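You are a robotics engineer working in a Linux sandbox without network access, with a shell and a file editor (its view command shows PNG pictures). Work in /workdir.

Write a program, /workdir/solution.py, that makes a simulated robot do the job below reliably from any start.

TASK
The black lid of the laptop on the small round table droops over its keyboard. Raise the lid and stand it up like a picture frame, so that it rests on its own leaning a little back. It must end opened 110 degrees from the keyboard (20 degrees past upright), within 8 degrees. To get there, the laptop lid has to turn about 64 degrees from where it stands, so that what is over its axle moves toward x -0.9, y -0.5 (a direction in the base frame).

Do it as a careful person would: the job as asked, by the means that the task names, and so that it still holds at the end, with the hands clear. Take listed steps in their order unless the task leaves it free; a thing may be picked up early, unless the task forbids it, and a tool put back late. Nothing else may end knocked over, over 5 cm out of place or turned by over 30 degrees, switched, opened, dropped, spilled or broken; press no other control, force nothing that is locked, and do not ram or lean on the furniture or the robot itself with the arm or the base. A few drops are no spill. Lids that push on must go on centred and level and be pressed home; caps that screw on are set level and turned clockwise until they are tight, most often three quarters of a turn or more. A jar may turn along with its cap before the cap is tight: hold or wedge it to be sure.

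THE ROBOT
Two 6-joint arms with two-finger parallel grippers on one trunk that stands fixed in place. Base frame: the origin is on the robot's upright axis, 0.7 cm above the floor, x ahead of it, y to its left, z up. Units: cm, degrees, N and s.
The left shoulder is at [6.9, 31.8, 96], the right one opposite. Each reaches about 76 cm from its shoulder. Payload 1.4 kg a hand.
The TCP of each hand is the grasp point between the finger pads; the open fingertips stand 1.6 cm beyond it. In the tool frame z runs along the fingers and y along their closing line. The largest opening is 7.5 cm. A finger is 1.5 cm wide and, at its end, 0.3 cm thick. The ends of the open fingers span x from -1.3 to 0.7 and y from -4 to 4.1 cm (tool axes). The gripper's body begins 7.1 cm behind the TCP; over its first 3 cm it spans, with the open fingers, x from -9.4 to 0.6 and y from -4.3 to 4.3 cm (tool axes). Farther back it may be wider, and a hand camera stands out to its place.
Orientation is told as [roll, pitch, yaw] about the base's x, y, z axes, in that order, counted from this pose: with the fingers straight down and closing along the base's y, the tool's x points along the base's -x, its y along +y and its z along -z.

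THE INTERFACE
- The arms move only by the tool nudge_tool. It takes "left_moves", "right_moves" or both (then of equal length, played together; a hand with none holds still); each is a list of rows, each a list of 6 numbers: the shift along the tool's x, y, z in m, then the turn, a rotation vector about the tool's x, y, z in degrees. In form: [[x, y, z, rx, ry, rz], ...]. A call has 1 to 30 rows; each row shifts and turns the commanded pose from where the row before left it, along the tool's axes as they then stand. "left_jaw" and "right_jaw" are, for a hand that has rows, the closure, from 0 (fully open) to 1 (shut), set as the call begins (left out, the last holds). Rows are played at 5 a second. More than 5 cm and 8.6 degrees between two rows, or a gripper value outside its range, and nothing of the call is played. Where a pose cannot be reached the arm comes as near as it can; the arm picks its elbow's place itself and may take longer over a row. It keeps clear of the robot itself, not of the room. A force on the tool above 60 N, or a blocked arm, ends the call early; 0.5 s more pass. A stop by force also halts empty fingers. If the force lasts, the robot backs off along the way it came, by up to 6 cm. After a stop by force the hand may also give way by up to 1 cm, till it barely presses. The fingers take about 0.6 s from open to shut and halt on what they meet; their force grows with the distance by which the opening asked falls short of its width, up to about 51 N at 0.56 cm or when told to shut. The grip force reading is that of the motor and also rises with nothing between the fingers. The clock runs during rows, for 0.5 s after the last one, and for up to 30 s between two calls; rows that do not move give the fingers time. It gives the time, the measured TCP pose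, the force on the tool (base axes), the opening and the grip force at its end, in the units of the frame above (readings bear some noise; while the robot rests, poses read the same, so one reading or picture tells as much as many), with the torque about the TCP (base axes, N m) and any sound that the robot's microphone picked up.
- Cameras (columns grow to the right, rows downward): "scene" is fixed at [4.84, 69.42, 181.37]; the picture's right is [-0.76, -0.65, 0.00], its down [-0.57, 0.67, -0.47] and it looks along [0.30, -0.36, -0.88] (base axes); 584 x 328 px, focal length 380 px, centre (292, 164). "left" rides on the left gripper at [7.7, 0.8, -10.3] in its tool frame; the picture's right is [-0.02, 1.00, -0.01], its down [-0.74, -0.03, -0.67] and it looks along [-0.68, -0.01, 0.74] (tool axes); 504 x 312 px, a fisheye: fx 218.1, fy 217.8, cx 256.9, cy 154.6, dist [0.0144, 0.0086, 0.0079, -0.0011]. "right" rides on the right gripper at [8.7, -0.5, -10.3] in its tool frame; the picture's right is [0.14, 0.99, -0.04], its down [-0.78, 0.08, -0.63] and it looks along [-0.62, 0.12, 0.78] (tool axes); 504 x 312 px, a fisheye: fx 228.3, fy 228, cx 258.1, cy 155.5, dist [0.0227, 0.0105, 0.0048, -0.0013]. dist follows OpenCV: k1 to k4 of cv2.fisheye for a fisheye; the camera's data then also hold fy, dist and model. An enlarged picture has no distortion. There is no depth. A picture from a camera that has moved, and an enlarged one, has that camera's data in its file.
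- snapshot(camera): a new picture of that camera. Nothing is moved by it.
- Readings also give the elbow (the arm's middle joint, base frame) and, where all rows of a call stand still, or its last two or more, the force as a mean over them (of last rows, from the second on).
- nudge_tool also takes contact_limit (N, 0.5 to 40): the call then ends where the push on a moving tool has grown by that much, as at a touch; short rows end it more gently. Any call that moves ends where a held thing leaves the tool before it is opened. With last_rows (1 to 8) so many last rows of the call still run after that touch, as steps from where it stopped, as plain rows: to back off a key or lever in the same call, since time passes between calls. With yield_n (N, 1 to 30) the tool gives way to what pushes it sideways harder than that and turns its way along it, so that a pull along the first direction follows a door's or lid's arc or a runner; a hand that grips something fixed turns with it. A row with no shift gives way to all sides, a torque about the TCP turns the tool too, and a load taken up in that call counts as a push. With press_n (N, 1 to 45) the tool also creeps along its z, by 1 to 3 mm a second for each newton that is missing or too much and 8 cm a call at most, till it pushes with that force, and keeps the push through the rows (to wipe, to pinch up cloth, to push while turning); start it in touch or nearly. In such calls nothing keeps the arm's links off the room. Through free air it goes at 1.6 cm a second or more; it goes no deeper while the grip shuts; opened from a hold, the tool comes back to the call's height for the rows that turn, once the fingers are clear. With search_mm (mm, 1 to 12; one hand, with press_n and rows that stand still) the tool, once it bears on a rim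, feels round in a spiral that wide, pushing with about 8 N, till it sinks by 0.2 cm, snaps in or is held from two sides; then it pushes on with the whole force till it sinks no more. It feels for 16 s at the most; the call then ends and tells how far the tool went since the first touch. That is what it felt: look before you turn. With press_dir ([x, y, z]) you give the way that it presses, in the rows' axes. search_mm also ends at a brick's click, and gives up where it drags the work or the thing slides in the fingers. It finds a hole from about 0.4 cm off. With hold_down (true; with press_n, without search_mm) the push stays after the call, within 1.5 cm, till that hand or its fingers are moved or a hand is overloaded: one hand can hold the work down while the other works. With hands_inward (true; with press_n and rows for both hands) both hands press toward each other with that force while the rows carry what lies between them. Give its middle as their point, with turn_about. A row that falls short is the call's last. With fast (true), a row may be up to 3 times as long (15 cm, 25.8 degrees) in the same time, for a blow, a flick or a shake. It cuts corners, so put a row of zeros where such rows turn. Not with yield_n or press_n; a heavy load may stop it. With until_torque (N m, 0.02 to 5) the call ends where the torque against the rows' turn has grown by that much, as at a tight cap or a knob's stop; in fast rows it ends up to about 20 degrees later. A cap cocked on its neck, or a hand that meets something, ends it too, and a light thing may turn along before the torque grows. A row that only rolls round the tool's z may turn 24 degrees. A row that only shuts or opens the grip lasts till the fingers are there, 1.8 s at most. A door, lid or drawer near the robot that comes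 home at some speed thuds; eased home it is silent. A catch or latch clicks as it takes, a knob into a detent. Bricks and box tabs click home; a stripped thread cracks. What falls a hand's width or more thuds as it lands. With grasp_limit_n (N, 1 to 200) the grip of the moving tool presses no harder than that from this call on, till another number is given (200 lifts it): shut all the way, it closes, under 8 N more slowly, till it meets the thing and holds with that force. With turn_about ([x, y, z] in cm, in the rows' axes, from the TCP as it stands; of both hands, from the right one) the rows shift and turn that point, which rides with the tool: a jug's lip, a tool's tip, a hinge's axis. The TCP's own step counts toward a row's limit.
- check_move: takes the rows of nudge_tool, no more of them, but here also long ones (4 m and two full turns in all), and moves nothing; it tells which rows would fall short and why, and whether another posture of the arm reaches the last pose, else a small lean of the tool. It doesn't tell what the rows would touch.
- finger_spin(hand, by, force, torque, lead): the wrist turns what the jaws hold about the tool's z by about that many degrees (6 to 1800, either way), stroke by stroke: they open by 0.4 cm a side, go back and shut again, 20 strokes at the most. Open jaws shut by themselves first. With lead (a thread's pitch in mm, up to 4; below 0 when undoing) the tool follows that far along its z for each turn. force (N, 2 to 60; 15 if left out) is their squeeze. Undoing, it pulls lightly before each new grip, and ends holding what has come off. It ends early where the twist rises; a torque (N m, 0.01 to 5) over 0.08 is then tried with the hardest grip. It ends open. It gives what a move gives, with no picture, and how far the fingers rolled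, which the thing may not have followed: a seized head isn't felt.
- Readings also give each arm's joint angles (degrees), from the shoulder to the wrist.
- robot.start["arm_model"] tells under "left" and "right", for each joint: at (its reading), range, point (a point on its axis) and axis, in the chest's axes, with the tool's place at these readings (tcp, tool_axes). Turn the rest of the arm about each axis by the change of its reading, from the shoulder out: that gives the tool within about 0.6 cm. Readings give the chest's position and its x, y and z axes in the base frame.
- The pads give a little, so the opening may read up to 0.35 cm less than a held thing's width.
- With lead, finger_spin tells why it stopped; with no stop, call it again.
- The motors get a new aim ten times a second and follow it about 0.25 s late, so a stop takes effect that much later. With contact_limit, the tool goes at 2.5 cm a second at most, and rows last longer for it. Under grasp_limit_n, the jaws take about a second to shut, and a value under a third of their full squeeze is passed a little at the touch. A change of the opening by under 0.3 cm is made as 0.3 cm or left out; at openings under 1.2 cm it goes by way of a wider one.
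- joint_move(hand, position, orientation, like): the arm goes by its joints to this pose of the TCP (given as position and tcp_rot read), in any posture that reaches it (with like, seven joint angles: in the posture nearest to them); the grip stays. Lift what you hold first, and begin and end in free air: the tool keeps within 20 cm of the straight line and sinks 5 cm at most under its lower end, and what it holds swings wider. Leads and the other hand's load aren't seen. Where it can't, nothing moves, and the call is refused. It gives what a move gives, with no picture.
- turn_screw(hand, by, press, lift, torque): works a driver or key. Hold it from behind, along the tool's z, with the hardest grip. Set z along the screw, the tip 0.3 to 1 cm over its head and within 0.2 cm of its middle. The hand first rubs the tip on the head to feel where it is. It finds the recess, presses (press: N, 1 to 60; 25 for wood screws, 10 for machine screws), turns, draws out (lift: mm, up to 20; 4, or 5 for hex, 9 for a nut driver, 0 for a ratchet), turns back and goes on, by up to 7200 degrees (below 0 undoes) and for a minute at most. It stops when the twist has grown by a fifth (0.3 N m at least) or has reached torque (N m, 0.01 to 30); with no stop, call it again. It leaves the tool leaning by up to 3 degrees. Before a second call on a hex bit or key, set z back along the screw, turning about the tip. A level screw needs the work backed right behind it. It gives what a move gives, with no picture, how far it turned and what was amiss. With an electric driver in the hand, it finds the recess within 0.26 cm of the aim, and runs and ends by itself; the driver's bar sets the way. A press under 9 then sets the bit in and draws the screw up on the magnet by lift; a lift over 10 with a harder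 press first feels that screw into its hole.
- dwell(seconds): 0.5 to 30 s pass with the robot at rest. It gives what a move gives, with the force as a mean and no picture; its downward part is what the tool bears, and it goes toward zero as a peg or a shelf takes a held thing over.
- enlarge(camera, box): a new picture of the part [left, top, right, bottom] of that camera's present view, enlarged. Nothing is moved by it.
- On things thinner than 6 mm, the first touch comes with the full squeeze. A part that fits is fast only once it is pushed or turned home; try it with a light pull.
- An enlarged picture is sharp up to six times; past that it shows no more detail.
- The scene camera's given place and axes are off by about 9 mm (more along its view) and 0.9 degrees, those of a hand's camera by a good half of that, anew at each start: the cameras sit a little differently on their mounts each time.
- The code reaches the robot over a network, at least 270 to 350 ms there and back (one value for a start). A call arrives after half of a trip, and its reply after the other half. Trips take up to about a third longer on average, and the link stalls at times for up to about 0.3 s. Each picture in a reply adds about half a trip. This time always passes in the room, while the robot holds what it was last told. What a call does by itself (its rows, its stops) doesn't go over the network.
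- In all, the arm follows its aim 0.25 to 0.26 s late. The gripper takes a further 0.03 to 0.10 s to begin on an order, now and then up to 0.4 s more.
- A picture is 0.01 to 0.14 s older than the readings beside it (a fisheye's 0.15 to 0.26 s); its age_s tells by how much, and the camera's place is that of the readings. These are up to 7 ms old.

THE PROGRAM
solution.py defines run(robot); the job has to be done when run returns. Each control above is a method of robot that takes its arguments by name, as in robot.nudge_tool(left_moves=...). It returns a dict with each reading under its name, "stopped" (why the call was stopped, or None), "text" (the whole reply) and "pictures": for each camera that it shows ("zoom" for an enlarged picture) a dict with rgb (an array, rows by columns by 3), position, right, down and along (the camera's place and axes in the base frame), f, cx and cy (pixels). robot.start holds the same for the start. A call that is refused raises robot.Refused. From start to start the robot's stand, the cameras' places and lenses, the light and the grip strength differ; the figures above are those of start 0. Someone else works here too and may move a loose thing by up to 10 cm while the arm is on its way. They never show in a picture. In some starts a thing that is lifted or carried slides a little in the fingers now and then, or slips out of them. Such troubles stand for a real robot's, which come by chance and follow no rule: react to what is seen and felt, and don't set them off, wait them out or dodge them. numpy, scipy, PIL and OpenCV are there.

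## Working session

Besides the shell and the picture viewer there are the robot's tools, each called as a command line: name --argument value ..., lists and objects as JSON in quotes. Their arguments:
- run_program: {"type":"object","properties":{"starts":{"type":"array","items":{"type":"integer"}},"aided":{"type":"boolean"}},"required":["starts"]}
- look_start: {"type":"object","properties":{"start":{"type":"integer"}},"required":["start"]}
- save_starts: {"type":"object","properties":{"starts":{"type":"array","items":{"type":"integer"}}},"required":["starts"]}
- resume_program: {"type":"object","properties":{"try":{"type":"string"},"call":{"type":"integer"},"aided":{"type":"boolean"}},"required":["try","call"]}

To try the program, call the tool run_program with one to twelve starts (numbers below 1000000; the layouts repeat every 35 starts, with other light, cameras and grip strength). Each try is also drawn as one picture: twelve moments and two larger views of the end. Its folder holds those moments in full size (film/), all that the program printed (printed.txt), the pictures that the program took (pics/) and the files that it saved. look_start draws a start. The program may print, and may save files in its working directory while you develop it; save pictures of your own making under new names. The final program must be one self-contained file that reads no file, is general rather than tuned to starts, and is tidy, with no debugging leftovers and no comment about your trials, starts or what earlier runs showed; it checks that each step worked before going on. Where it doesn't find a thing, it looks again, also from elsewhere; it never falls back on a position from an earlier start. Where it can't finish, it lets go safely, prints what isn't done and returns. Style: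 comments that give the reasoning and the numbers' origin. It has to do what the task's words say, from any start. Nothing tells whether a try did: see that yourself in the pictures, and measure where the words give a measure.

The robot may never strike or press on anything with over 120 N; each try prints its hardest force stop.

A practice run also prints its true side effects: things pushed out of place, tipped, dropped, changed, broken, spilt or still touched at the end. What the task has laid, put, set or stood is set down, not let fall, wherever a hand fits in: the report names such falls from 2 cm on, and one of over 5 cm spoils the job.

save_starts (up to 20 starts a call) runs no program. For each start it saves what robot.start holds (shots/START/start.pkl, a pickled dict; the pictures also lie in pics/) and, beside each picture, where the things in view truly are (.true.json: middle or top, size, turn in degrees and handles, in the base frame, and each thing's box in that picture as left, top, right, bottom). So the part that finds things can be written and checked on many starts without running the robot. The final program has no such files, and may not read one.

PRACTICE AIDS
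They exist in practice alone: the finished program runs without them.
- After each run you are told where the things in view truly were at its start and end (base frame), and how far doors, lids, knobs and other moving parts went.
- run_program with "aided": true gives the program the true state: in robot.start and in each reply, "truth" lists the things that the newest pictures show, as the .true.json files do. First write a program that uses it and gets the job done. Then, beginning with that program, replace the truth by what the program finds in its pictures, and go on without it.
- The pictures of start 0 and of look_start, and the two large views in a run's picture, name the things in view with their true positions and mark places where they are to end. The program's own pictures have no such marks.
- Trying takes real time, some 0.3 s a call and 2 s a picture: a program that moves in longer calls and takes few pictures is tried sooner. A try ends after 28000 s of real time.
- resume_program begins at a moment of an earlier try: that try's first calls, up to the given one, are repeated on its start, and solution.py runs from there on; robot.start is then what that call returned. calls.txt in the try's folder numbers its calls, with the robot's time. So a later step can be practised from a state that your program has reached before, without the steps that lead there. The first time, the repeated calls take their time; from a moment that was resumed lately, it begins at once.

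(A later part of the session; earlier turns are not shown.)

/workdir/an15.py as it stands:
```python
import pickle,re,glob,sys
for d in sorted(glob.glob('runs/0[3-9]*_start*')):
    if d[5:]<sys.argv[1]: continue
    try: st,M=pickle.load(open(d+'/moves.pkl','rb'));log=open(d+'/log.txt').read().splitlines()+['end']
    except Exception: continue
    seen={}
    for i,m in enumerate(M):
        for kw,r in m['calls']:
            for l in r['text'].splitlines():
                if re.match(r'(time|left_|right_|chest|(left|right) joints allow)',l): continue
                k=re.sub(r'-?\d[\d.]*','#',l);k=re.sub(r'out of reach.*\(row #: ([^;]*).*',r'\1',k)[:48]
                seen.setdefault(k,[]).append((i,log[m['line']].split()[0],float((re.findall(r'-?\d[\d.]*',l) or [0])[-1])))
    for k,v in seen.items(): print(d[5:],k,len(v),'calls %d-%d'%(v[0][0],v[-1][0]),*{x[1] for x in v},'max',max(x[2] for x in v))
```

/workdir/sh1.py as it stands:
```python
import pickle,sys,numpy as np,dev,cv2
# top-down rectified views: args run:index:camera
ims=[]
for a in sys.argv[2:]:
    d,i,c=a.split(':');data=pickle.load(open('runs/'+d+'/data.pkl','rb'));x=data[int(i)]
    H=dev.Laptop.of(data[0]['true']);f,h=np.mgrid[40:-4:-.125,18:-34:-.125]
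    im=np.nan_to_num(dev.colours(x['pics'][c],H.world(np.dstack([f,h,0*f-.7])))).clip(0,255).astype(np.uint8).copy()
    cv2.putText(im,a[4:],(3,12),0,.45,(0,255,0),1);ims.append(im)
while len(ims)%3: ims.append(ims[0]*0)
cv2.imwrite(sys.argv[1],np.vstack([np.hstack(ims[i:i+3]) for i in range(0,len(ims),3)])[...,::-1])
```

View /workdir/runs/049_start86/film.png

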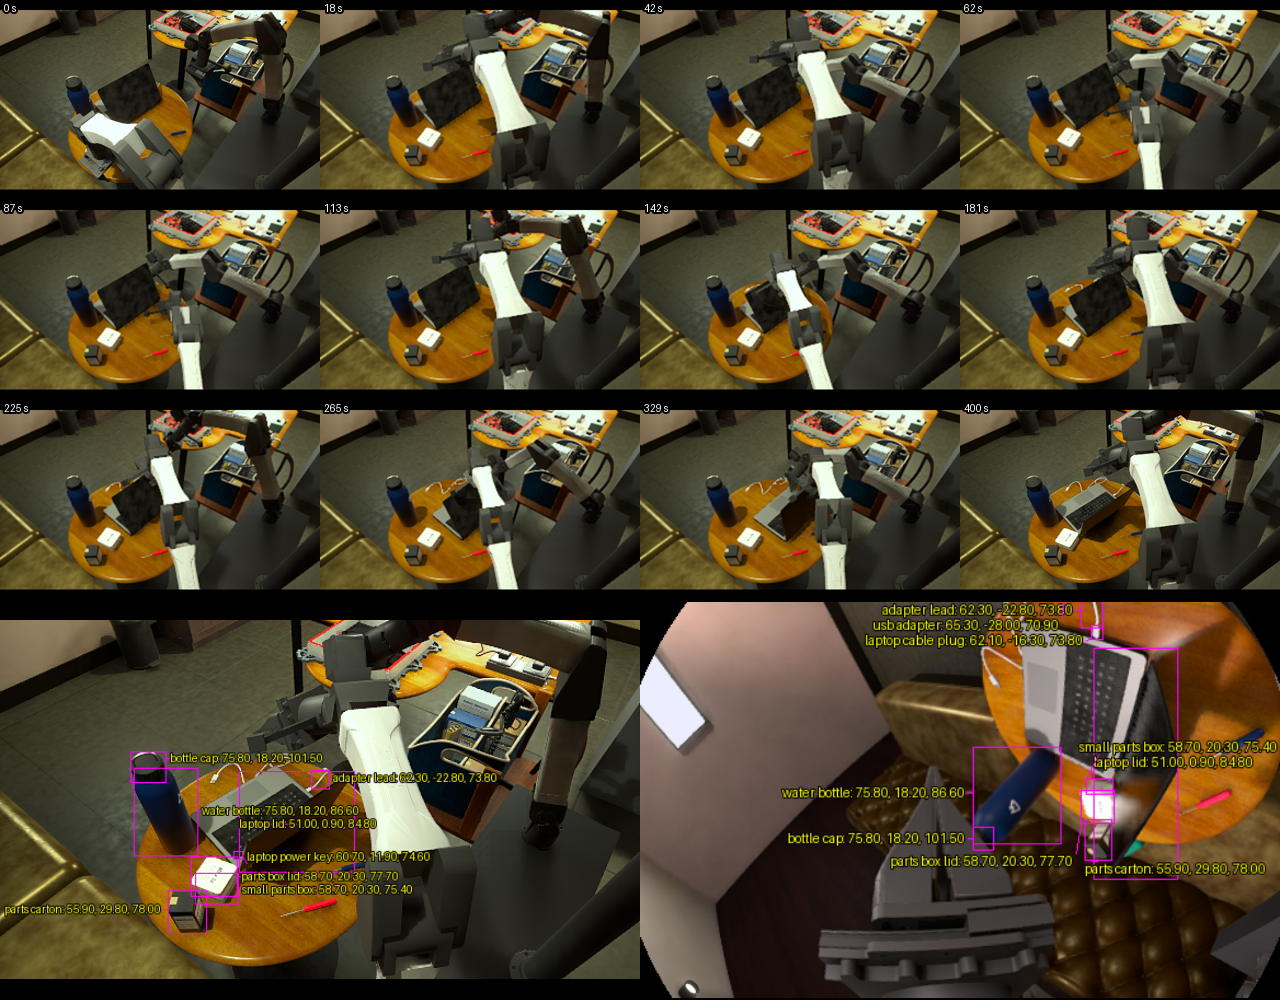

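```bash
cd /workdir && python an15.py 049; python an14.py 049_start86 0 500 .8 | cut -c1-120 | head -30; python sh1.py pics/cab1.png 049_start86:1:right 047_start58:1:right 047_start58:-1:left 047_start45:1:right 047_start45:-1:left 047_start74:1:right 047_start74:-1:left 047_start79:1:right 047_start79:-1:left
```

```text
049_start82 stopped in row # (left hand): the held thing lef 1 calls 77-77 off max 20.0
049_start82 right hand the arm is stretched 1 calls 121-121 seated max 0.0
0 sight 61(0 0)0 err [ | lid 61 tilt 0 roll -0 0 0 y0 | tip -2.3 -25.4 21.5 | cable 0 0 0
19 wedge s 360 heave 0 | lid 61 tilt -0 roll -0 0.5 0.2 y1 | tip 14.7 -12.6 0.2 | cable 0.8 0.2 -0.1
52 sight 63(0 1)2 err [ | lid 63 tilt -0 roll -0 0.5 0.6 y2 | tip 4.9 -22.5 37.2 | cable 0 0 0
53 sight 63(0 1)2c[1 0 0] | lid 63 tilt -0 roll -0 0.5 0.6 y2 | tip 11.0 -22.7 22.1 | cable 1.3 0.4 -0.2
62 straddled skew 72 est 65 | lid 62 tilt -0 roll -0 2.6 0.5 y0 | tip 14.8 -12.6 0 | cable 2.9 0 -0.4
68 drag d 30 s 66 | lid 62 tilt -0 roll -0 0.2 -0.4 y-1 | tip 14.8 -12.7 0 | cable 1.5 -0.7 -0.6
73 drag d 80 s 54 | lid 62 tilt -0 roll -0 -6.5 -1.3 y1 | tip 15.2 -12.9 -0.3 | cable 0.7 -1.4 -1.1
83 sight 62(-7 -1)1 err [ | lid 62 tilt -0 roll -0 -6.6 -1.3 y1 | tip 6.2 -23.7 36.0 | cable 0 0 0
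85 sight 62(-7 -1)1c[1 -1 -1] | lid 62 tilt -0 roll -0 -6.6 -1.3 y1 | tip 10.4 -23.8 22.5 | cable 0.7 -1.4 -1.1
96 straddled skew 63 est 63 | lid 62 tilt -0 roll -0 -3.8 -2.5 y0 | tip 15.8 -11.6 -0.1 | cable 1.9 -1.6 -1.6
117 sight 62(-6 -2)6 err [ | lid 62 tilt -0 roll -0 -6.1 -2.0 y6 | tip 4.2 -22.0 36.6 | cable 0 0 0
119 sight 62(-6 -2)6c[2 -2 -2] | lid 62 tilt -0 roll -0 -6.1 -2.0 y6 | tip 10.7 -21.5 21.2 | cable 1.8 -1.8 -1.6
135 drag d 50 s 51 | lid 61 tilt -0 roll -0 -11.3 -4.3 y6 | tip 16.1 -12.1 -0.5 | cable 0.8 -2.5 -1.4
146 sight 61(-12 -4)6 err [ | lid 61 tilt -0 roll -0 -11.7 -4.3 y6 | tip 4.9 -23.6 35.9 | cable 0 0 0
148 sight 61(-12 -4)6c[1 -3 -1] | lid 61 tilt -0 roll -0 -11.7 -4.3 y6 | tip 11.7 -23.4 23.6 | cable 0.6 -2.6 -1.4
189 sight 111(-12 -5)13 err [ | lid 111 tilt -0 roll -0 -12.2 -4.8 y13 | tip -2.7 -22.5 35.8 | cable 0 0 0
197 pinched w0.5 0.0 F [-2. | lid 112 tilt -0 roll -0 -13.4 -5.0 y13 | tip -1.7 -22.4 35.8 | cable 0.6 -2.7 -1.4
204 guide l0 -0 l1 -3 | lid 112 tilt -0 roll -0 -4.2 0.5 y1 | tip -6.1 -30 35.8 | cable 1.4 -3.1 -1.4
211 guide l0 -0 l1 -3 | lid 111 tilt -0 roll -0 -3.0 1.4 y0 | tip -6.6 -31.2 35.8 | cable 2.2 -3.3 -1.5
215 off w7.5 0.0 F [-3. | lid 111 tilt -0 roll -0 -3.1 1.2 y1 | tip -6.8 -30.8 35.8 | cable 0 0 0
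```

View /workdir/pics/cab1.png

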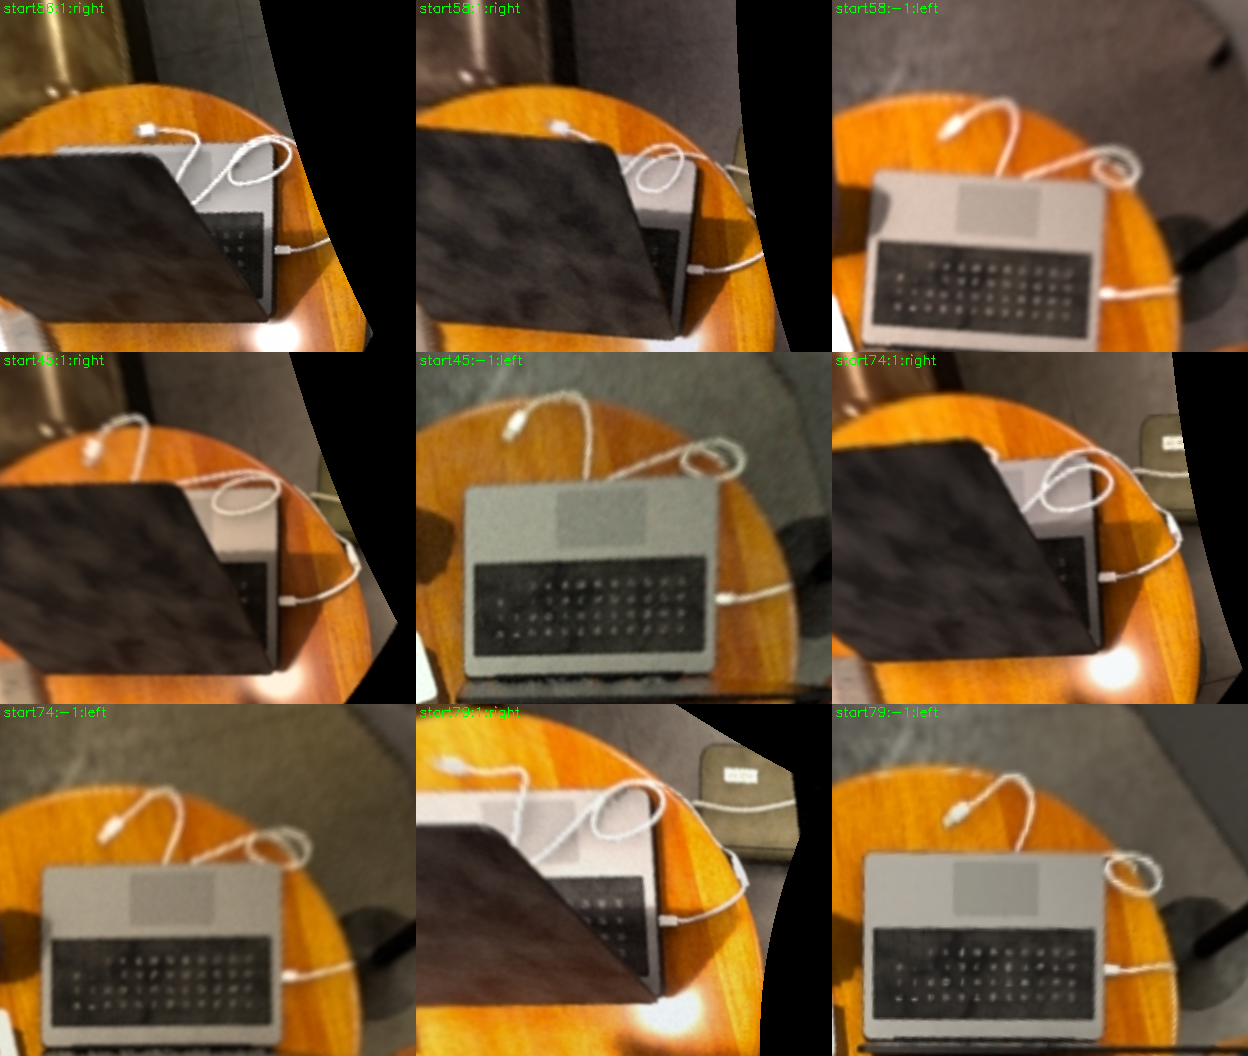

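```bash
cd /workdir && ls && wc -l src/* && cat src/1_head.py && cat src/4_job.py
```

```text
__pycache__
aided.py
an1.py
an10.py
an11.py
an12.py
an13.py
an14.py
an15.py
an16.py
an17.py
an2.py
an3.py
an4.py
an5.py
an6.py
an7.py
an8.py
an9.py
batch.py
bench.py
build.py
cal.py
core.py
core_hook.py
core_old.py
core_v3.py
core_v4.py
core_v5.py
dev.py
e1.py
e10.py
e11.py
e12.py
e13.py
e14.py
e15.py
e16.py
e17.py
e18.py
e2.py
e3.py
e4.py
e5.py
e6.py
e7.py
e8.py
e9.py
ed.py
exp1.py
exp2.py
exp3.py
exp4.py
exp5.py
exp6.py
exp7.py
eyes.py
final.py
final_v1.py
geo.py
job.py
job_hook.py
job_old.py
job_ratchet.py
job_v3.py
job_v4.py
job_v5.py
kin.py
lever.py
lib.py
ov.py
photo.py
pics
rect.py
replay.py
rp.py
rs.py
runs
s1.py
s2.py
s3.py
s4.py
s5.py
s6.py
s7.py
s8.py
s9.py
sh1.py
sheet.py
sheet2.py
sheet3.py
shots
sim.py
solution.py
src
src_v1
src_v2_backstop
src_v3_unfold
src_v4_staged
st10.py
st11.py
st12.py
st13.py
st14.py
st15.py
st16.py
st17.py
st18.py
st19.py
st20.py
st21.py
st22.py
st23.py
st24.py
st25.py
st4.py
st5.py
st6.py
st7.py
st8.py
st9.py
start0
study1.py
study2.py
study3.py
t.py
tab.py
top.py
top2.py
tr.py
try1.py
try2.py
wrap.py
x1.py
x2.py
   96 src/1_head.py
  190 src/2_see.py
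  325 src/3_arm.py
  518 src/4_job.py
 1129 total
"""Stand the drooping lid of a laptop up at 110 degrees.

The laptop lies loose with the back of its lid toward the robot, and its hinge may take several times
the 1 N m that the weight of its base can answer. So it is opened as a person would open it: a right
fingertip holds the palm rest down while the left hand draws the lid's top edge back. Two things help
where the left hand cannot get its fingers well behind that edge. The right hand first wedges the lid
up from beneath. If that is not enough, the laptop is drawn nearer, and put back once it is open.

Units are cm, degrees, N and N m. Places on the laptop are given in its own frame: from the middle of
the hinge, x toward the front edge of its base, y along the hinge to the robot's left, and z up.
"""
from collections import namedtuple
from contextlib import contextmanager, suppress

import cv2
import numpy as np
from scipy.optimize import least_squares
from scipy.spatial.transform import Rotation

LOG = lambda *a, **k: None
GOAL, TOLERANCE = 110., 8.
UP = np.array([0., 0., 1.])

# The laptop's build, as measured in close pictures. The screen and the back of the lid lie a little
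# off the plane through the hinge's axis. Boxes are given by two corners, the lid's in its own axes.
LID_LENGTH, HALF_WIDTH, SCREEN, BACK, BASE_DEPTH, BASE_HEIGHT = 22.2, 14.8, .4, .9, 22.9, 1.5
LID = np.array([[-.2, -HALF_WIDTH, SCREEN], [LID_LENGTH, HALF_WIDTH, BACK]])
BASE = np.array([[.1, -HALF_WIDTH, -BASE_HEIGHT], [BASE_DEPTH, HALF_WIDTH, 0]])
DECK = np.array([[.1, -HALF_WIDTH, -.001], [BASE_DEPTH, HALF_WIDTH, 0]])
KEYS = np.array([[2.35, -13.55, 0], [13.35, 13.55, .001]])
CENTRE, PLUG = np.array([[BASE_DEPTH / 2, 0, 0], [9, -HALF_WIDTH, 0]])
# Where the right fingertip bears: on the palm rest, between the keys and the cable at the front edge.
SEAT = np.array([14.5, -11, 0])


class Halted(Exception):
    """A step cannot go on. The hands draw back, and the job goes on from what is then seen."""


class GivenUp(Exception):
    """The job cannot be finished."""


def turn(axis, degrees):
    """The rotation matrix about a unit axis."""
    x, y, z = axis
    cross, angle = np.array([[0, -z, y], [z, 0, -x], [-y, x, 0]]), np.radians(degrees)
    return np.eye(3) + np.sin(angle) * cross + (1 - np.cos(angle)) * cross @ cross


def degrees_of(rotation):
    return Rotation.from_matrix(rotation).as_rotvec(degrees=True)


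def unit(vectors):
    return vectors / np.linalg.norm(vectors, axis=-1, keepdims=True)


def bearing(point):
    return np.degrees(np.arctan2(point[1], point[0]))


def lid_axes(angle):
    """The lid's axes in the laptop's frame, as rows: up the lid, along the hinge, out of its back."""
    return turn([0, 1, 0], angle)


class Laptop:
    """Where the hinge is, which way the laptop faces and how far its lid is open."""

    def __init__(self, hinge, yaw, angle):
        self.hinge, self.yaw, self.angle = np.array(hinge, float), yaw, angle
        self.axes = turn(UP, yaw)

    @classmethod
    def of(cls, numbers):
        return cls(numbers[:3], *numbers[3:5])

    def numbers(self):
        return np.r_[self.hinge, self.yaw, self.angle]

    def world(self, points):
        return self.hinge + np.asarray(points) @ self.axes.T

    def local(self, points):
        return (np.asarray(points) - self.hinge) @ self.axes

    def middle(self):
        """Halfway between the centres of base and lid: the point for a camera to look at."""
        return self.world((CENTRE + LID_LENGTH / 2 * lid_axes(self.angle)[0]) / 2)

    def opened(self, angle):
        return Laptop(self.hinge, self.yaw, angle)

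    def shifted(self, shift):
        return Laptop(self.world(shift), self.yaw, self.angle)
# ---------------------------------------------------------------------------------- getting about

TRUNK = np.array([[-12, -36, 0], [12, 36, 102]])
# The other things stand left of the laptop's own place: tall ones beside it, low ones nearer by.
CLUTTER = np.array([[[2, 16, 0], [40, 60, 34]], [[-16, 16, 0], [40, 60, 9]]])
ASIDES = ([0, 0, 0], [-6, -6, 0], [6, -8, -5], [0, 8, 3])  # other viewpoints, for a look that fails
WELL_SEEN = 1.5 * CHANCE


def box_distance(points, box):
    beyond = np.maximum(box[0] - points, points - box[1])
    return np.linalg.norm(np.maximum(beyond, 0), axis=1) + np.minimum(beyond.max(axis=1), 0)


def apart(a, b, point=CENTRE):
    return np.linalg.norm(a.world(point) - b.world(point))


class Watcher(Rig):
    """Keeps track of the laptop, and takes the hands past it."""

    def __init__(self, robot):
        super().__init__(robot)
        table = find_table(robot.start['pictures'].values())
        # Until it has been seen, a laptop with an upright lid in mid-table stands in for it.
        self.laptop = self.home = Laptop(table + BASE_HEIGHT * UP, bearing(table), 90)
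        self.slips = {}
        self.busy = False  # a hand has left its viewpoint since the last look

    def drawn(self):
        """How far the laptop is from its own place, toward the robot."""
        return CENTRE[0] - self.home.local(self.laptop.world(CENTRE))[0]

    def travel(self, arm, goal, opening=0):
        """Go straight if that is clear of everything by 3 cm, else by way of one or two sampled postures."""
        def room(q):
            centres, radii = arm.balls(q, max(opening, arm.width))
            local = self.laptop.local(centres)
            distances = [box_distance(local @ lid_axes(self.laptop.angle).T, LID), box_distance(local, BASE),
                         centres[:, 2] - self.laptop.hinge[2], box_distance(centres, TRUNK),
                         *(box_distance(self.home.local(centres), box) for box in CLUTTER)]
            return np.r_[(distances - radii).min(axis=1), self.clearance(arm, q, opening) - 2]

        def clear(a, b):
            return all(np.all(room(q) > need) for q in np.linspace(a, b, 2 + int(np.abs(b - a).max() / 4)))

        start = arm.aim
        need = np.minimum(3, np.minimum(room(start), room(goal)) - .3)
        spread = np.random.default_rng(0).normal(size=(600, 6)) * np.linspace(0, 1, 600)[:, None] ** .5
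        outward, inward = [start], [goal]
        for q in np.clip((start + goal) / 2 + spread * [30, 40, 50, 50, 40, 40], arm.low, arm.high):
            pairs = []
            if clear(q, start):
                outward.append(q)
                pairs += [(q, b) for b in inward]
            if clear(q, goal):
                inward.append(q)
                pairs += [(a, q) for a in outward]
            way = next((pair for pair in pairs if clear(*pair)), None)
            if way:
                for stop in (*way, goal):
                    if stop is not arm.aim:
                        self.move({arm: stop}, {arm: opening})
                if np.abs(arm.joints - goal).max() > 15:  # a free arm comes to rest within about 5 degrees
                    arm.aim = arm.joints
                    raise Halted(f'the {arm.side} arm has not got where it was sent')
                return
        raise Halted(f'the {arm.side} hand finds no clear way')

    def sight(self, arms, anew=False):
        """The laptop as the scene camera and these hands now show it, or None if they do not.

        Its height and the cameras' slips are found anew only at first, when both hands are free.
        """
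        views = {}
        for name, arm in [('scene', None)] + [(arm.side, arm) for arm in arms]:
            picture = self.robot.snapshot(camera=name)['pictures'][name]
            pivot, doubt = (arm.place(arm.joints), HAND_DOUBT) if arm else (np.array(picture['position']), SCENE_DOUBT)
            known = (np.zeros(7), doubt) if anew else (self.slips[name], doubt / 4)
            views[name] = View(picture, self.laptop.middle(), pivot, *known)
        search = (44, np.arange(36, 90, 6), 3) if anew else (20, np.arange(36, 130, 6), .01)
        fit = locate(list(views.values()), self.laptop, *search)
        LOG(self, 'sight', views=views, fit=fit)
        if max(fit.shares[1:]) < WELL_SEEN:
            return None
        if anew:
            self.slips = dict(zip(views, fit.slips))
        return fit.laptop

    def observe(self, anew=False):
        """Draw the hands back and look; if that fails, look from elsewhere."""
        arms = [self.right, self.left]
        for aside in ASIDES:
            for arm in arms:
                self.travel(arm, view_pose(arm, self.laptop.middle(), aside))
            seen = self.sight(arms, anew)
            if seen:
                self.laptop, self.home, self.busy = seen, seen if anew else self.home, False
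                return
        raise GivenUp('the laptop cannot be made out')

    def approach(self, arm, goal, opening=0):
        """Travel, and let the other hand see whether someone has moved the laptop meanwhile."""
        before = self.laptop

        def moved(seen):  # the bounds are about three times the scatter of a look
            return not seen or apart(seen, before) > 1.7 or abs(seen.yaw - before.yaw) > 4

        self.travel(arm, goal, opening)
        if not self.busy and moved(self.sight([self.other(arm)])):
            self.observe()
            if moved(self.laptop):
                self.home = Laptop.of(self.home.numbers() + self.laptop.numbers() - before.numbers())
                raise Halted('the laptop has been moved')
            self.laptop = before
            self.travel(arm, goal, opening)
        self.busy = True


# -------------------------------------------------------------------------------------------- steps

# From the right shoulder to the seat: so far out it can press with 19 N, with 25 N, and with steep fingers.
REACH, STRONG_REACH, STEEP_REACH = 72.5, 66, 65
# From the seat: the right hand comes in from the side, over the laptop's plug and under its lid.
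WAY_IN = ([-4, -14, 11], [-2, -10, 4.5], [-.5, -4, 3], [0, 0, 1.7])
# It leaves straight up, out of the cable's loop. A rising hand stays about 1.3 cm below its aim.
WAY_OUT = ([0, 0, 3], [0, -3, 4], [-2, -15, 10])
# Fingers that are to back the base go right down to the table first, so as not to slide over it.
WAY_BEHIND = ([-4.5, -10, 4], [-2.5, -10, 0], [-2.5, -10, -2.5], [0, -10, -1.4])
SQUARE = dict(shut=True, wrist=70, least=0)  # a lightly loaded pinch, with the pads flat on the lid
PULL_ACROSS = -8  # pulling nearly in line with the seat does not twist the laptop


class Holds(Watcher):
    """The ways in which a hand takes hold of the laptop. Each lets go again, also when it is halted."""

    def __init__(self, robot):
        super().__init__(robot)
        self.seat, self.stance, self.elbow_room = SEAT, FLAT, 5.3

    def distance(self):
        return np.linalg.norm(self.laptop.world(SEAT) - self.right.points[1])

    def tip(self, laptop):
        return laptop.local(self.right.place(self.right.bent(), lower_tip(self.right.width)))

    def seated(self, stage=0, lift=0):
        return wedge_pose(self.right, self.laptop, self.stance + stage, self.seat + lift * UP)[0]

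    def pressing(self, force):
        return self.right.pushing(self.seated(), lower_tip(0), self.laptop.axes @ force)

    @contextmanager
    def holding_down(self, firmly=False):
        """Set the right fingertip on the palm rest, and feel how high that is.

        For a firm hold the fingers stand steep if they can. Once the laptop has been drawn from under
        the cable, they also bear further out, on a longer lever. An arm at full stretch swings its camera
        toward the lid's side, so it keeps 1 cm further right.
        """
        right, distance = self.right, self.distance()
        self.stance, reach = (STEEP, STEEP_REACH) if firmly and distance < STEEP_REACH else (FLAT, REACH - 1)
        self.seat = SEAT + [np.clip(reach - distance, 0, 2.5) * (firmly and self.drawn() > 8), -int(distance > 69), 0]
        outside, *way = (right.shifted(self.seated(), self.laptop.axes @ offset) for offset in WAY_IN)
        self.approach(right, outside)
        try:
            for q in way:
                self.move({right: q}, step=1.7)
            self.move({right: self.pressing([0, 0, -12])}, step=1.5, wait=1)
            tip = self.tip(self.laptop)
            LOG(self, 'seated', st=self.stance, f=tip[0] * 10, h=tip[1] * 10, z=tip[2] * 10)
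            if np.any(np.abs(tip - self.seat) > [4.5, 3, 3]):
                raise Halted('the fingertip has not found the palm rest')
            self.seat[2] = tip[2]
            yield
            if right.strain(right.aim) > 6:  # lifted under load, the tip would drag the laptop
                self.move({right: self.pressing([0, 0, -2])}, step=2)
        finally:
            for offset in WAY_OUT:
                self.move({right: right.shifted(self.seated(), self.laptop.axes @ offset)}, {right: 0}, step=2)

    @contextmanager
    def backing(self):
        """Bring the shut left fingers up behind the base; yields their aim for a given push on it."""
        left, laptop = self.left, self.laptop
        outside, *way = (backstop_pose(left, laptop, spot) for spot in WAY_BEHIND)
        self.travel(left, outside)
        try:
            for q in way:
                self.move({left: q}, step=1.5)
            yield lambda push: left.pushing(way[-1], FINGERTIP, laptop.axes @ [push, 0, -4])
        finally:
            for q in (way[0], outside):
                self.move({left: q}, step=2)

    @contextmanager
    def astride(self, arm, across):
        """Put the open fingers over the lid's top edge; yields that hold."""
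        hook = Hook(arm, self.laptop, across)
        q, rot = hook.q, arm.pose(hook.q)[1]
        gap, ahead = -pad_normal(arm, rot), rot[:, 2]  # the far finger passes 2 cm clear of the edge
        self.approach(arm, arm.shifted(q, 2 * gap - 8 * ahead + 2 * UP), OPEN)
        try:
            self.move({arm: arm.shifted(q, 2 * gap - 3 * ahead)}, step=2)
< truncated lines 442-493 >
...The arm gives about 1 cm to 3 N, so this gain takes up a lag in one go.
                heave = max(0, heave + np.clip(3 * lag, -4, 3))
                trim = np.clip(trim - .5 * (strayed - [1.3 * lag, 0, 0]), -6, 6)
                waited += 1 if share == 1 else 4
                if strayed[2] > 1.2 or heave > 27 or len(stages) == 1 and lag < .5:
                    break
                if lag < .8 and len(stages) > 1:
                    stages.pop()
                    waited = 0
            q, opening = wedge_pose(right, laptop, min(stages[-1] - .2, 3.8), self.seat, q)
            self.move({right: right.pushing(q, lower_tip(opening), -4 * UP), left: backing(1)}, {right: opening}, step=2)
            for opening in (opening, 0):  # the fingers shut only once they are above the cable
                self.move({right: self.seated(1.5, 3.5)}, {right: opening}, step=2, wait=2)
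        return stages[-1] > 5.5

    def drag(self, arm, way, across, held=False):
        """Slide the laptop nearer by its lid's top edge, and a little away from the other things.

        When it is held, the right fingertip rides along and keeps it from rearing up or twisting.
        """
        laptop, turned = self.laptop, np.clip(self.home.yaw - self.laptop.yaw, -way, way)
        with self.astride(arm, across) as hook:
            def touching():
                return laptop.world([hook.pad(), self.tip(laptop)][:1 + held])

            spots, forces = laptop.local(touching()), np.array([[-2., 0], [0, 0]][:1 + held])
            aimed = waited = 0
            while waited < 9:
                self.laptop = Laptop(laptop.world([-aimed, -.15 * aimed, 0]), laptop.yaw + turned * aimed / way, laptop.angle)
                hook.q, hook.skew = hook_pose(arm, self.laptop, across, hook.q)
                # Bearing down like this keeps the pad on the edge, and is too little to shut a soft hinge.
                goals = {arm: arm.pushing(hook.q, bite(arm, hook.skew), laptop.axes @ [*forces[0], .45 * forces[0, 0] - 4])}
                if held:
                    goals[self.right] = self.pressing([*forces[1], -12])
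                self.move(goals, step=1.2)
                lags = (self.laptop.world(spots) - touching()) @ laptop.axes
                LOG(self, 'drag', d=aimed * 10, s=hook.skew, **{f'F{i}': v for i, v in enumerate(forces.ravel())}, **{f'e{i}': 10 * v for i, v in enumerate(lags.ravel())})
                forces = np.clip(forces + np.clip(1.5 * lags[:, :2], -2, 2), [-18 if held else -13, -4], [2, 4])
                following = lags[:, 0].min() > -1
                if np.abs(lags[:, 2]).max() > 2.5 or following and aimed == way:
                    break
                aimed, waited = (min(way, aimed + 1), 0) if following else (aimed, waited + 1)

    def tug(self, hook, ahead, held, dragged=0):
        """Put the hook's torque on the lid. The right fingertip, if it holds the base, answers most of the shove."""
        aim, shove, opening, grip = hook.hauling(ahead)
        goals = {self.left: aim}
        if held:
            # The push keeps within the least friction that the fingertip may have, till it is dragged back.
            press, friction = (34, .26) if self.stance == STEEP else (30, .2)
            push = np.clip(2 + .5 * shove, 0, friction * press) + np.clip(6 * dragged, 0, 3)
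            goals[self.right] = self.pressing([push, 0, -press])
        self.move(goals, {self.left: opening}, step=1.5, wait=1, grasp_limit_n=grip)
        hook.feel()
        self.laptop = hook.laptop.opened(hook.angle)

    def haul(self, across, held=True, sparing=False):
        """Draw the lid up to the goal by its top edge; tells whether it got there.

        When sparing, it stops where a hand would be apt to slip, since a better hold is to be had.
        """
        laptop = self.laptop
        with self.astride(self.left, across) as hook:
            first, highest, seat, strayed = hook.angle, hook.radius, self.tip(laptop), np.zeros(3)
            # The felt angle runs 2 to 3 degrees ahead of the true one; near the goal the last look tells how far.
            goal, widest, waited = GOAL + (first - laptop.angle if laptop.angle > 90 else 2), first, 0
            while True:
                hook.shut |= hook.skew < 56 and hook.torque > .5  # a loose lid is simply drawn by the far finger
                wanted, before = min(4, 1 + .6 * (goal - hook.angle)), hook.angle
                self.tug(hook, wanted * np.interp(hook.skew, [40, 65], [1, .25]), held, -strayed[0])
                strayed = (self.tip(laptop) - seat) * held
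                LOG(self, 'pull', s=hook.skew, T=hook.torque * 10, est=hook.angle, r=hook.radius * 10, f=10 * strayed[0], h=10 * strayed[1], z=10 * strayed[2])
                widest, waited = (hook.angle, 0) if hook.angle > widest + 1 else (widest, waited + 1)
                arrived, highest = hook.angle > goal - 1, max(highest, hook.radius)
                # A laptop that slides takes the fingertip along, and its lid's edge comes nearer without rising.
                dragged = np.hypot(min(0, strayed[0]), strayed[1]) > (5 if hook.angle > 90 else 1.4)
                sinking = hook.angle < min(85, first + 20) and hook.radius < highest - 1.4
                slipped = strayed[0] > 3 or abs(strayed[2]) > 1.2 or not 17 < hook.radius < LID_LENGTH + 3.5
                straining = hook.torque > np.interp(hook.skew, [45, 52, 70], [7, 2.9, 1.8]) or strayed[0] > .6
                self.elbow_room += 2 * self.leaning
                if arrived or dragged or sinking or slipped or self.leaning or sparing and straining or waited > 14:
                    break
                # The arm gives 4 degrees to 1 N m, so this takes up two thirds of what the lid has lagged.
                change = np.clip(.16 * (.8 * wanted - hook.angle + before), -1, .55)
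                hook.torque = np.clip(hook.torque + change, 0, 6.5 if held else 2)
            for share in (.6, .4):  # arms and grip ease off together, or the one that still pushes would run away
                hook.torque *= share
                self.tug(hook, 0, held)
                LOG(self, 'ease', est=hook.angle)
        return arrived

    def pull(self, sparing=False):
        """Set the lid to the goal while the base is held down; tells whether it got there."""
        def roomy(across):  # the left hand must pass the right arm all along the lid's arc
            arc = (hook_pose(self.left, self.laptop.opened(angle), across) for angle in np.linspace(self.laptop.angle, GOAL + 4, 5))
            return all(self.clearance(self.left, q, OPEN if skew > 40 else 3) > self.elbow_room for q, skew in arc)

        with self.holding_down(firmly=True):
            self.move({self.right: self.pressing([2, 0, -28])}, step=1.5)
            if self.laptop.angle > GOAL:
                return self.guide(self.laptop.opened(GOAL))
            return self.haul(next(filter(roomy, range(PULL_ACROSS, 6)), 6), sparing=sparing)

    def guide(self, end):
        """Pinch the middle of the lid's top edge, and lead the laptop to this place and angle."""
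        left, laptop = self.left, self.laptop
        with self.astride(left, 0) as hook:
            q = hook_pose(left, laptop, 0, hook.q, **SQUARE)[0]
            self.move({left: q}, {left: 3}, step=1.5)
            self.move({left: q}, {left: 0}, wait=5, grasp_limit_n=35)
            LOG(self, 'pinched')
            if left.width < EMPTY:
                raise Halted('the fingers have missed the lid')
            offset, way = left.bent() - q, end.numbers() - laptop.numbers()
            heading = way[:3] / max(1, np.linalg.norm(way[:3]))
            way[:3] += .7 * heading  # so much is lost in the play of the joints
            # The lead begins as 3 N against the table's friction, and then takes up whatever lag is left.
            lead = left.lead(q, laptop.hinge + 8 * UP, 3 * heading)
            count = 1 + int(np.linalg.norm(way / [2, 2, 2, 5, 5]))
            for share in np.minimum(np.arange(1, count + 8) / count, 1):
                self.laptop = Laptop.of(laptop.numbers() + share * way)
                q = hook_pose(left, self.laptop, 0, q, **SQUARE)[0]
                self.move({left: q + left.share(q, lead) * lead}, step=.8)
                lead = np.clip(lead + .6 * (q + offset - left.bent()), -15, 15)
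                LOG(self, 'guide', **{f'l{i}': v for i, v in enumerate(lead)}, lag=10 * np.linalg.norm(left.place(q + offset) - left.place(left.bent())))
                if share == 1 and np.linalg.norm((left.place(q + offset) - left.place(left.bent()))[:2]) < .4:
                    return True
        return False


# ---------------------------------------------------------------------------------------------- job

# How far the laptop may be drawn in for a better hold, and to get it within reach at all: the table
# behind it is free that far, and its rear corners come to the table's edge at 22 cm.
ROOM, MOST_ROOM = 11.5, 20
BACK_TO = [-2.8, .6, 0]
GOOD_SKEW = 32  # from here on a pinch holds the stiffest hinge; each cm nearer gains about 2.5 degrees


class Job(Hands):
    """Chooses each step from what the last look showed and from what the hands have found out."""

    def __init__(self, robot):
        super().__init__(robot)
        self.stiff = False  # the hinge has withstood a hand
        self.loose = False  # the lid rises without the base being held
        self.sticky = False  # the laptop tips rather than slides
        self.wedged = False
        self.drags = self.guides = self.failures = 0
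        self.stroke = 3.5

    def skew(self, arm, across):
        return hook_pose(arm, self.laptop, across)[1]

    def fetch(self, arm, way):
        """Draw the laptop nearer with one hand, by short strokes until it has been seen to slide.

        Taking it to one side of its middle steers it, and walks it over a sticky table.
        """
        before, twist = self.laptop, self.home.yaw - self.laptop.yaw
        choices = (np.clip(twist / 3, -2, 2), -3) if not self.sticky else (5, 2) if twist > 4 else ()
        self.drag(arm, min(way, self.stroke), next((across for across in choices if self.skew(arm, across) < MAX_SKEW), -6))
        self.observe()
        self.loose = self.laptop.angle > before.angle + 5
        slid = apart(self.laptop, before) > .4 * min(way, self.stroke)
        self.sticky |= not (slid or self.loose)
        self.stroke = 3.5 if self.sticky else 8

    def improve_hold(self, way):
        """Draw the laptop nearer with both hands, or with the right till the left can get behind the lid."""
        self.drags += 1
        for across, most in ((-4, 62), (-2, 68), (0, 72), (2, MAX_SKEW - 1)):
            if self.skew(self.left, across) < most:
                with self.holding_down():
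                    self.drag(self.left, min(way, 8 - across), across, held=True)
                return self.observe()
        self.fetch(self.right, way)

    def raise_lid(self):
        laptop = self.laptop
        distance, drawn = self.distance(), self.drawn()
        if distance > REACH and drawn < MOST_ROOM and self.skew(self.left, 0) < MAX_SKEW:
            return self.fetch(self.left, distance - REACH + 2)
        skew = self.skew(self.left, PULL_ACROSS)
        way = max(min(ROOM - drawn, (skew - GOOD_SKEW) / 2.5), min(MOST_ROOM - drawn, distance - STRONG_REACH))
        may_drag = way > 2.5 and self.drags < 4 + 3 * self.sticky
        may_wedge = not self.wedged and skew > (54 if self.stiff else 48) and laptop.angle < 64
        if may_wedge:
            self.wedged = True
            self.stiff |= not self.wedge()
        elif may_drag and (self.stiff or skew > 72):
            self.improve_hold(way)
            # Nearer by, the right arm is stronger, so the wedge is worth one more go at the end of the way.
            self.wedged = apart(self.laptop, self.home) < ROOM - 2.5
            return
        elif skew > MAX_SKEW + 1:
            raise GivenUp('the left hand cannot get behind the lid')
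        elif self.failures > 3:
            raise GivenUp('the hinge is too stiff for the hold that the hands can get')
        else:
            self.stiff |= not self.pull(sparing=may_drag)
        self.observe()
        self.failures += not (may_wedge or may_drag) and self.laptop.angle < laptop.angle + 3 + 4 * apart(self.laptop, laptop)

    def step(self):
        """Do the next thing and look at what came of it; tells whether there was anything to do."""
        laptop, home = self.laptop, self.home
        if apart(laptop, home) > MOST_ROOM + 6 or abs(laptop.yaw - home.yaw) > 45:
            raise GivenUp('the laptop has slid too far to go on safely')
        # A look is good to about 1.5 degrees and 0.4 cm. Until it has been set right, less is put up with.
        short = GOAL - laptop.angle > (TOLERANCE - 1.5 if self.guides else 4.5)
        over = laptop.angle - GOAL > TOLERANCE - 2.5
        misplaced = max(apart(laptop, home), apart(laptop, home, PLUG)) > (3.7 if self.guides < 2 else 4.6)
        if short and not self.loose:
            self.raise_lid()
            return True
        if short:
            self.loose = self.haul(0, held=False)
        elif over and not self.loose and self.distance() < REACH:
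            self.pull()
        elif over or misplaced:
            self.guides += 1
            if self.guides > 5:
                raise GivenUp('the laptop does not go where it is led')
            # The cable on the palm rest slips off when the laptop is drawn in, and is pushed ahead of it on
            # the way back. Stopping 2.5 cm short keeps both of them within 5 cm of their places.
            self.guide(home.shifted(BACK_TO).opened(GOAL if over or self.loose else laptop.angle))
        else:
            return False
        self.observe()
        return True

    def work(self):
        for _ in range(2):  # the first look only aims the second
            self.observe(anew=True)
        unsure = False
        for _ in range(20):
            try:
                if unsure:
                    self.observe()
                unsure = False
                if not self.step():
                    return
            except Halted as why:
                print(f'A step was halted: {why}')
                unsure = True
        raise GivenUp('the steps have run out')

    def withdraw(self):
        for arm in (self.left, self.right):
            self.travel(arm, view_pose(arm, self.laptop.middle()))


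def run(robot):
    job = Job(robot)
    try:
        job.work()
        print(f'Done: the lid stands at {job.laptop.angle:.0f} degrees.')
    except (GivenUp, Halted, robot.Refused) as why:
        print(f'Not done: {why}. The lid was last at {job.laptop.angle:.0f} degrees, '
              f'and the laptop {apart(job.laptop, job.home):.0f} cm from its place.')
        with suppress(Halted, robot.Refused):
            job.withdraw()
```

```bash
cd /workdir && sed -n 196,285p src/4_job.py
```

```text
    @contextmanager
    def astride(self, arm, across):
        """Put the open fingers over the lid's top edge; yields that hold."""
        hook = Hook(arm, self.laptop, across)
        q, rot = hook.q, arm.pose(hook.q)[1]
        gap, ahead = -pad_normal(arm, rot), rot[:, 2]  # the far finger passes 2 cm clear of the edge
        self.approach(arm, arm.shifted(q, 2 * gap - 8 * ahead + 2 * UP), OPEN)
        try:
            self.move({arm: arm.shifted(q, 2 * gap - 3 * ahead)}, step=2)
            self.move({arm: arm.shifted(q, 2 * gap + .5 * ahead)}, step=1.5)
            if hook.skew > 60:  # the bite is shallow then: settle till the near finger rests on the lid
                self.move({arm: arm.shifted(q, .7 * gap + 1.2 * ahead - 1.5 * UP)}, step=1.5)
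            self.move({arm: arm.pushing(q, [0, 0, 0], 3 * ahead - 3 * gap)}, step=1.5, wait=1)
            hook.feel()
            hook.first_radius = hook.radius
            LOG(self, 'straddled', skew=hook.skew, est=hook.angle, r=hook.radius * 10)
            yield hook
        finally:
            q = arm.bent()
            rot = arm.pose(q)[1]
            gap, ahead = -pad_normal(arm, rot) * np.interp(arm.width, [4, 7], [0, 2]), rot[:, 2]
            with suppress(Halted):  # unload first, so that the hand does not spring
                self.move({arm: q}, step=1, grasp_limit_n=8)
            self.move({arm: arm.shifted(q, gap - ahead)}, {arm: OPEN}, step=.5, wait=2, grasp_limit_n=FULL_GRIP)
            self.move({arm: arm.shifted(q, gap - 8 * ahead + 2 * UP)}, step=2)
            LOG(self, 'off')


class Hands(Holds):
    """What the hands do to the laptop."""

    def wedge(self):
        """Prise the lid up with the right hand's heel; tells whether the hand got through its stroke.

        The push on the sloping screen would shove the laptop toward the robot, so the left fingers
        back its rear edge.
        """
        left, right, laptop = self.left, self.right, self.laptop
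        # The stroke begins at the stage where the heel is still just clear of the screen.
        stages = list(np.arange(6, np.interp(laptop.angle, [46, 54, 62], [1.6, 2.8, 3.6]), -.2))
        with self.holding_down(), self.backing() as backing:
            self.move({right: self.seated(lift=1)}, step=2)
            self.move({right: self.seated(min(stages[-1] - .1, 3), .7)}, step=2)
            q, heave, trim, waited = self.seated(stages[-1]), 0., np.zeros(3), 0
            while waited < 12:
                q, opening = wedge_pose(right, laptop, stages[-1], self.seat, q)
                tip, top = right.place(q, [lower_tip(opening), heel(opening)])
                angle = bearing(laptop.local(top)[::2])
                normal = laptop.axes @ lid_axes(angle)[2]
                trim[2] = -12 - .7 * heave  # the tip bears down harder than the heel lifts
                lead = right.lead(q, tip, laptop.axes @ trim) + right.lead(q, top, heave * normal)
                share = right.share(q, lead)
                heave *= share
                aim, spare = q + share * lead, right.lead(q, tip, -.5 * heave * UP)  # what is left stops it rearing
                self.move({right: aim + right.share(aim, spare) * spare, left: backing(max(1, .85 * heave - 3))},
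                          {right: opening}, step=1.5, wait=1, grasp_limit_n=FULL_GRIP)
                lag = (top - right.place(right.bent(), heel(opening))) @ normal
                strayed = self.tip(laptop) - self.seat
                self.laptop = laptop.opened(max(angle, laptop.angle))
                LOG(self, 'wedge', s=stages[-1] * 100, heave=heave, sh=share * 100, lag=lag * 10, f=strayed[0] * 10, h=strayed[1] * 10, z=strayed[2] * 10)
                # The arm gives about 1 cm to 3 N, so this gain takes up a lag in one go.
                heave = max(0, heave + np.clip(3 * lag, -4, 3))
                trim = np.clip(trim - .5 * (strayed - [1.3 * lag, 0, 0]), -6, 6)
                waited += 1 if share == 1 else 4
                if strayed[2] > 1.2 or heave > 27 or len(stages) == 1 and lag < .5:
                    break
                if lag < .8 and len(stages) > 1:
                    stages.pop()
                    waited = 0
            q, opening = wedge_pose(right, laptop, min(stages[-1] - .2, 3.8), self.seat, q)
            self.move({right: right.pushing(q, lower_tip(opening), -4 * UP), left: backing(1)}, {right: opening}, step=2)
            for opening in (opening, 0):  # the fingers shut only once they are above the cable
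                self.move({right: self.seated(1.5, 3.5)}, {right: opening}, step=2, wait=2)
        return stages[-1] > 5.5

    def drag(self, arm, way, across, held=False):
        """Slide the laptop nearer by its lid's top edge, and a little away from the other things.

        When it is held, the right fingertip rides along and keeps it from rearing up or twisting.
        """
        laptop, turned = self.laptop, np.clip(self.home.yaw - self.laptop.yaw, -way, way)
        with self.astride(arm, across) as hook:
            def touching():
                return laptop.world([hook.pad(), self.tip(laptop)][:1 + held])

            spots, forces = laptop.local(touching()), np.array([[-2., 0], [0, 0]][:1 + held])
            aimed = waited = 0
            while waited < 9:
                self.laptop = Laptop(laptop.world([-aimed, -.15 * aimed, 0]), laptop.yaw + turned * aimed / way, laptop.angle)
                hook.q, hook.skew = hook_pose(arm, self.laptop, across, hook.q)
```

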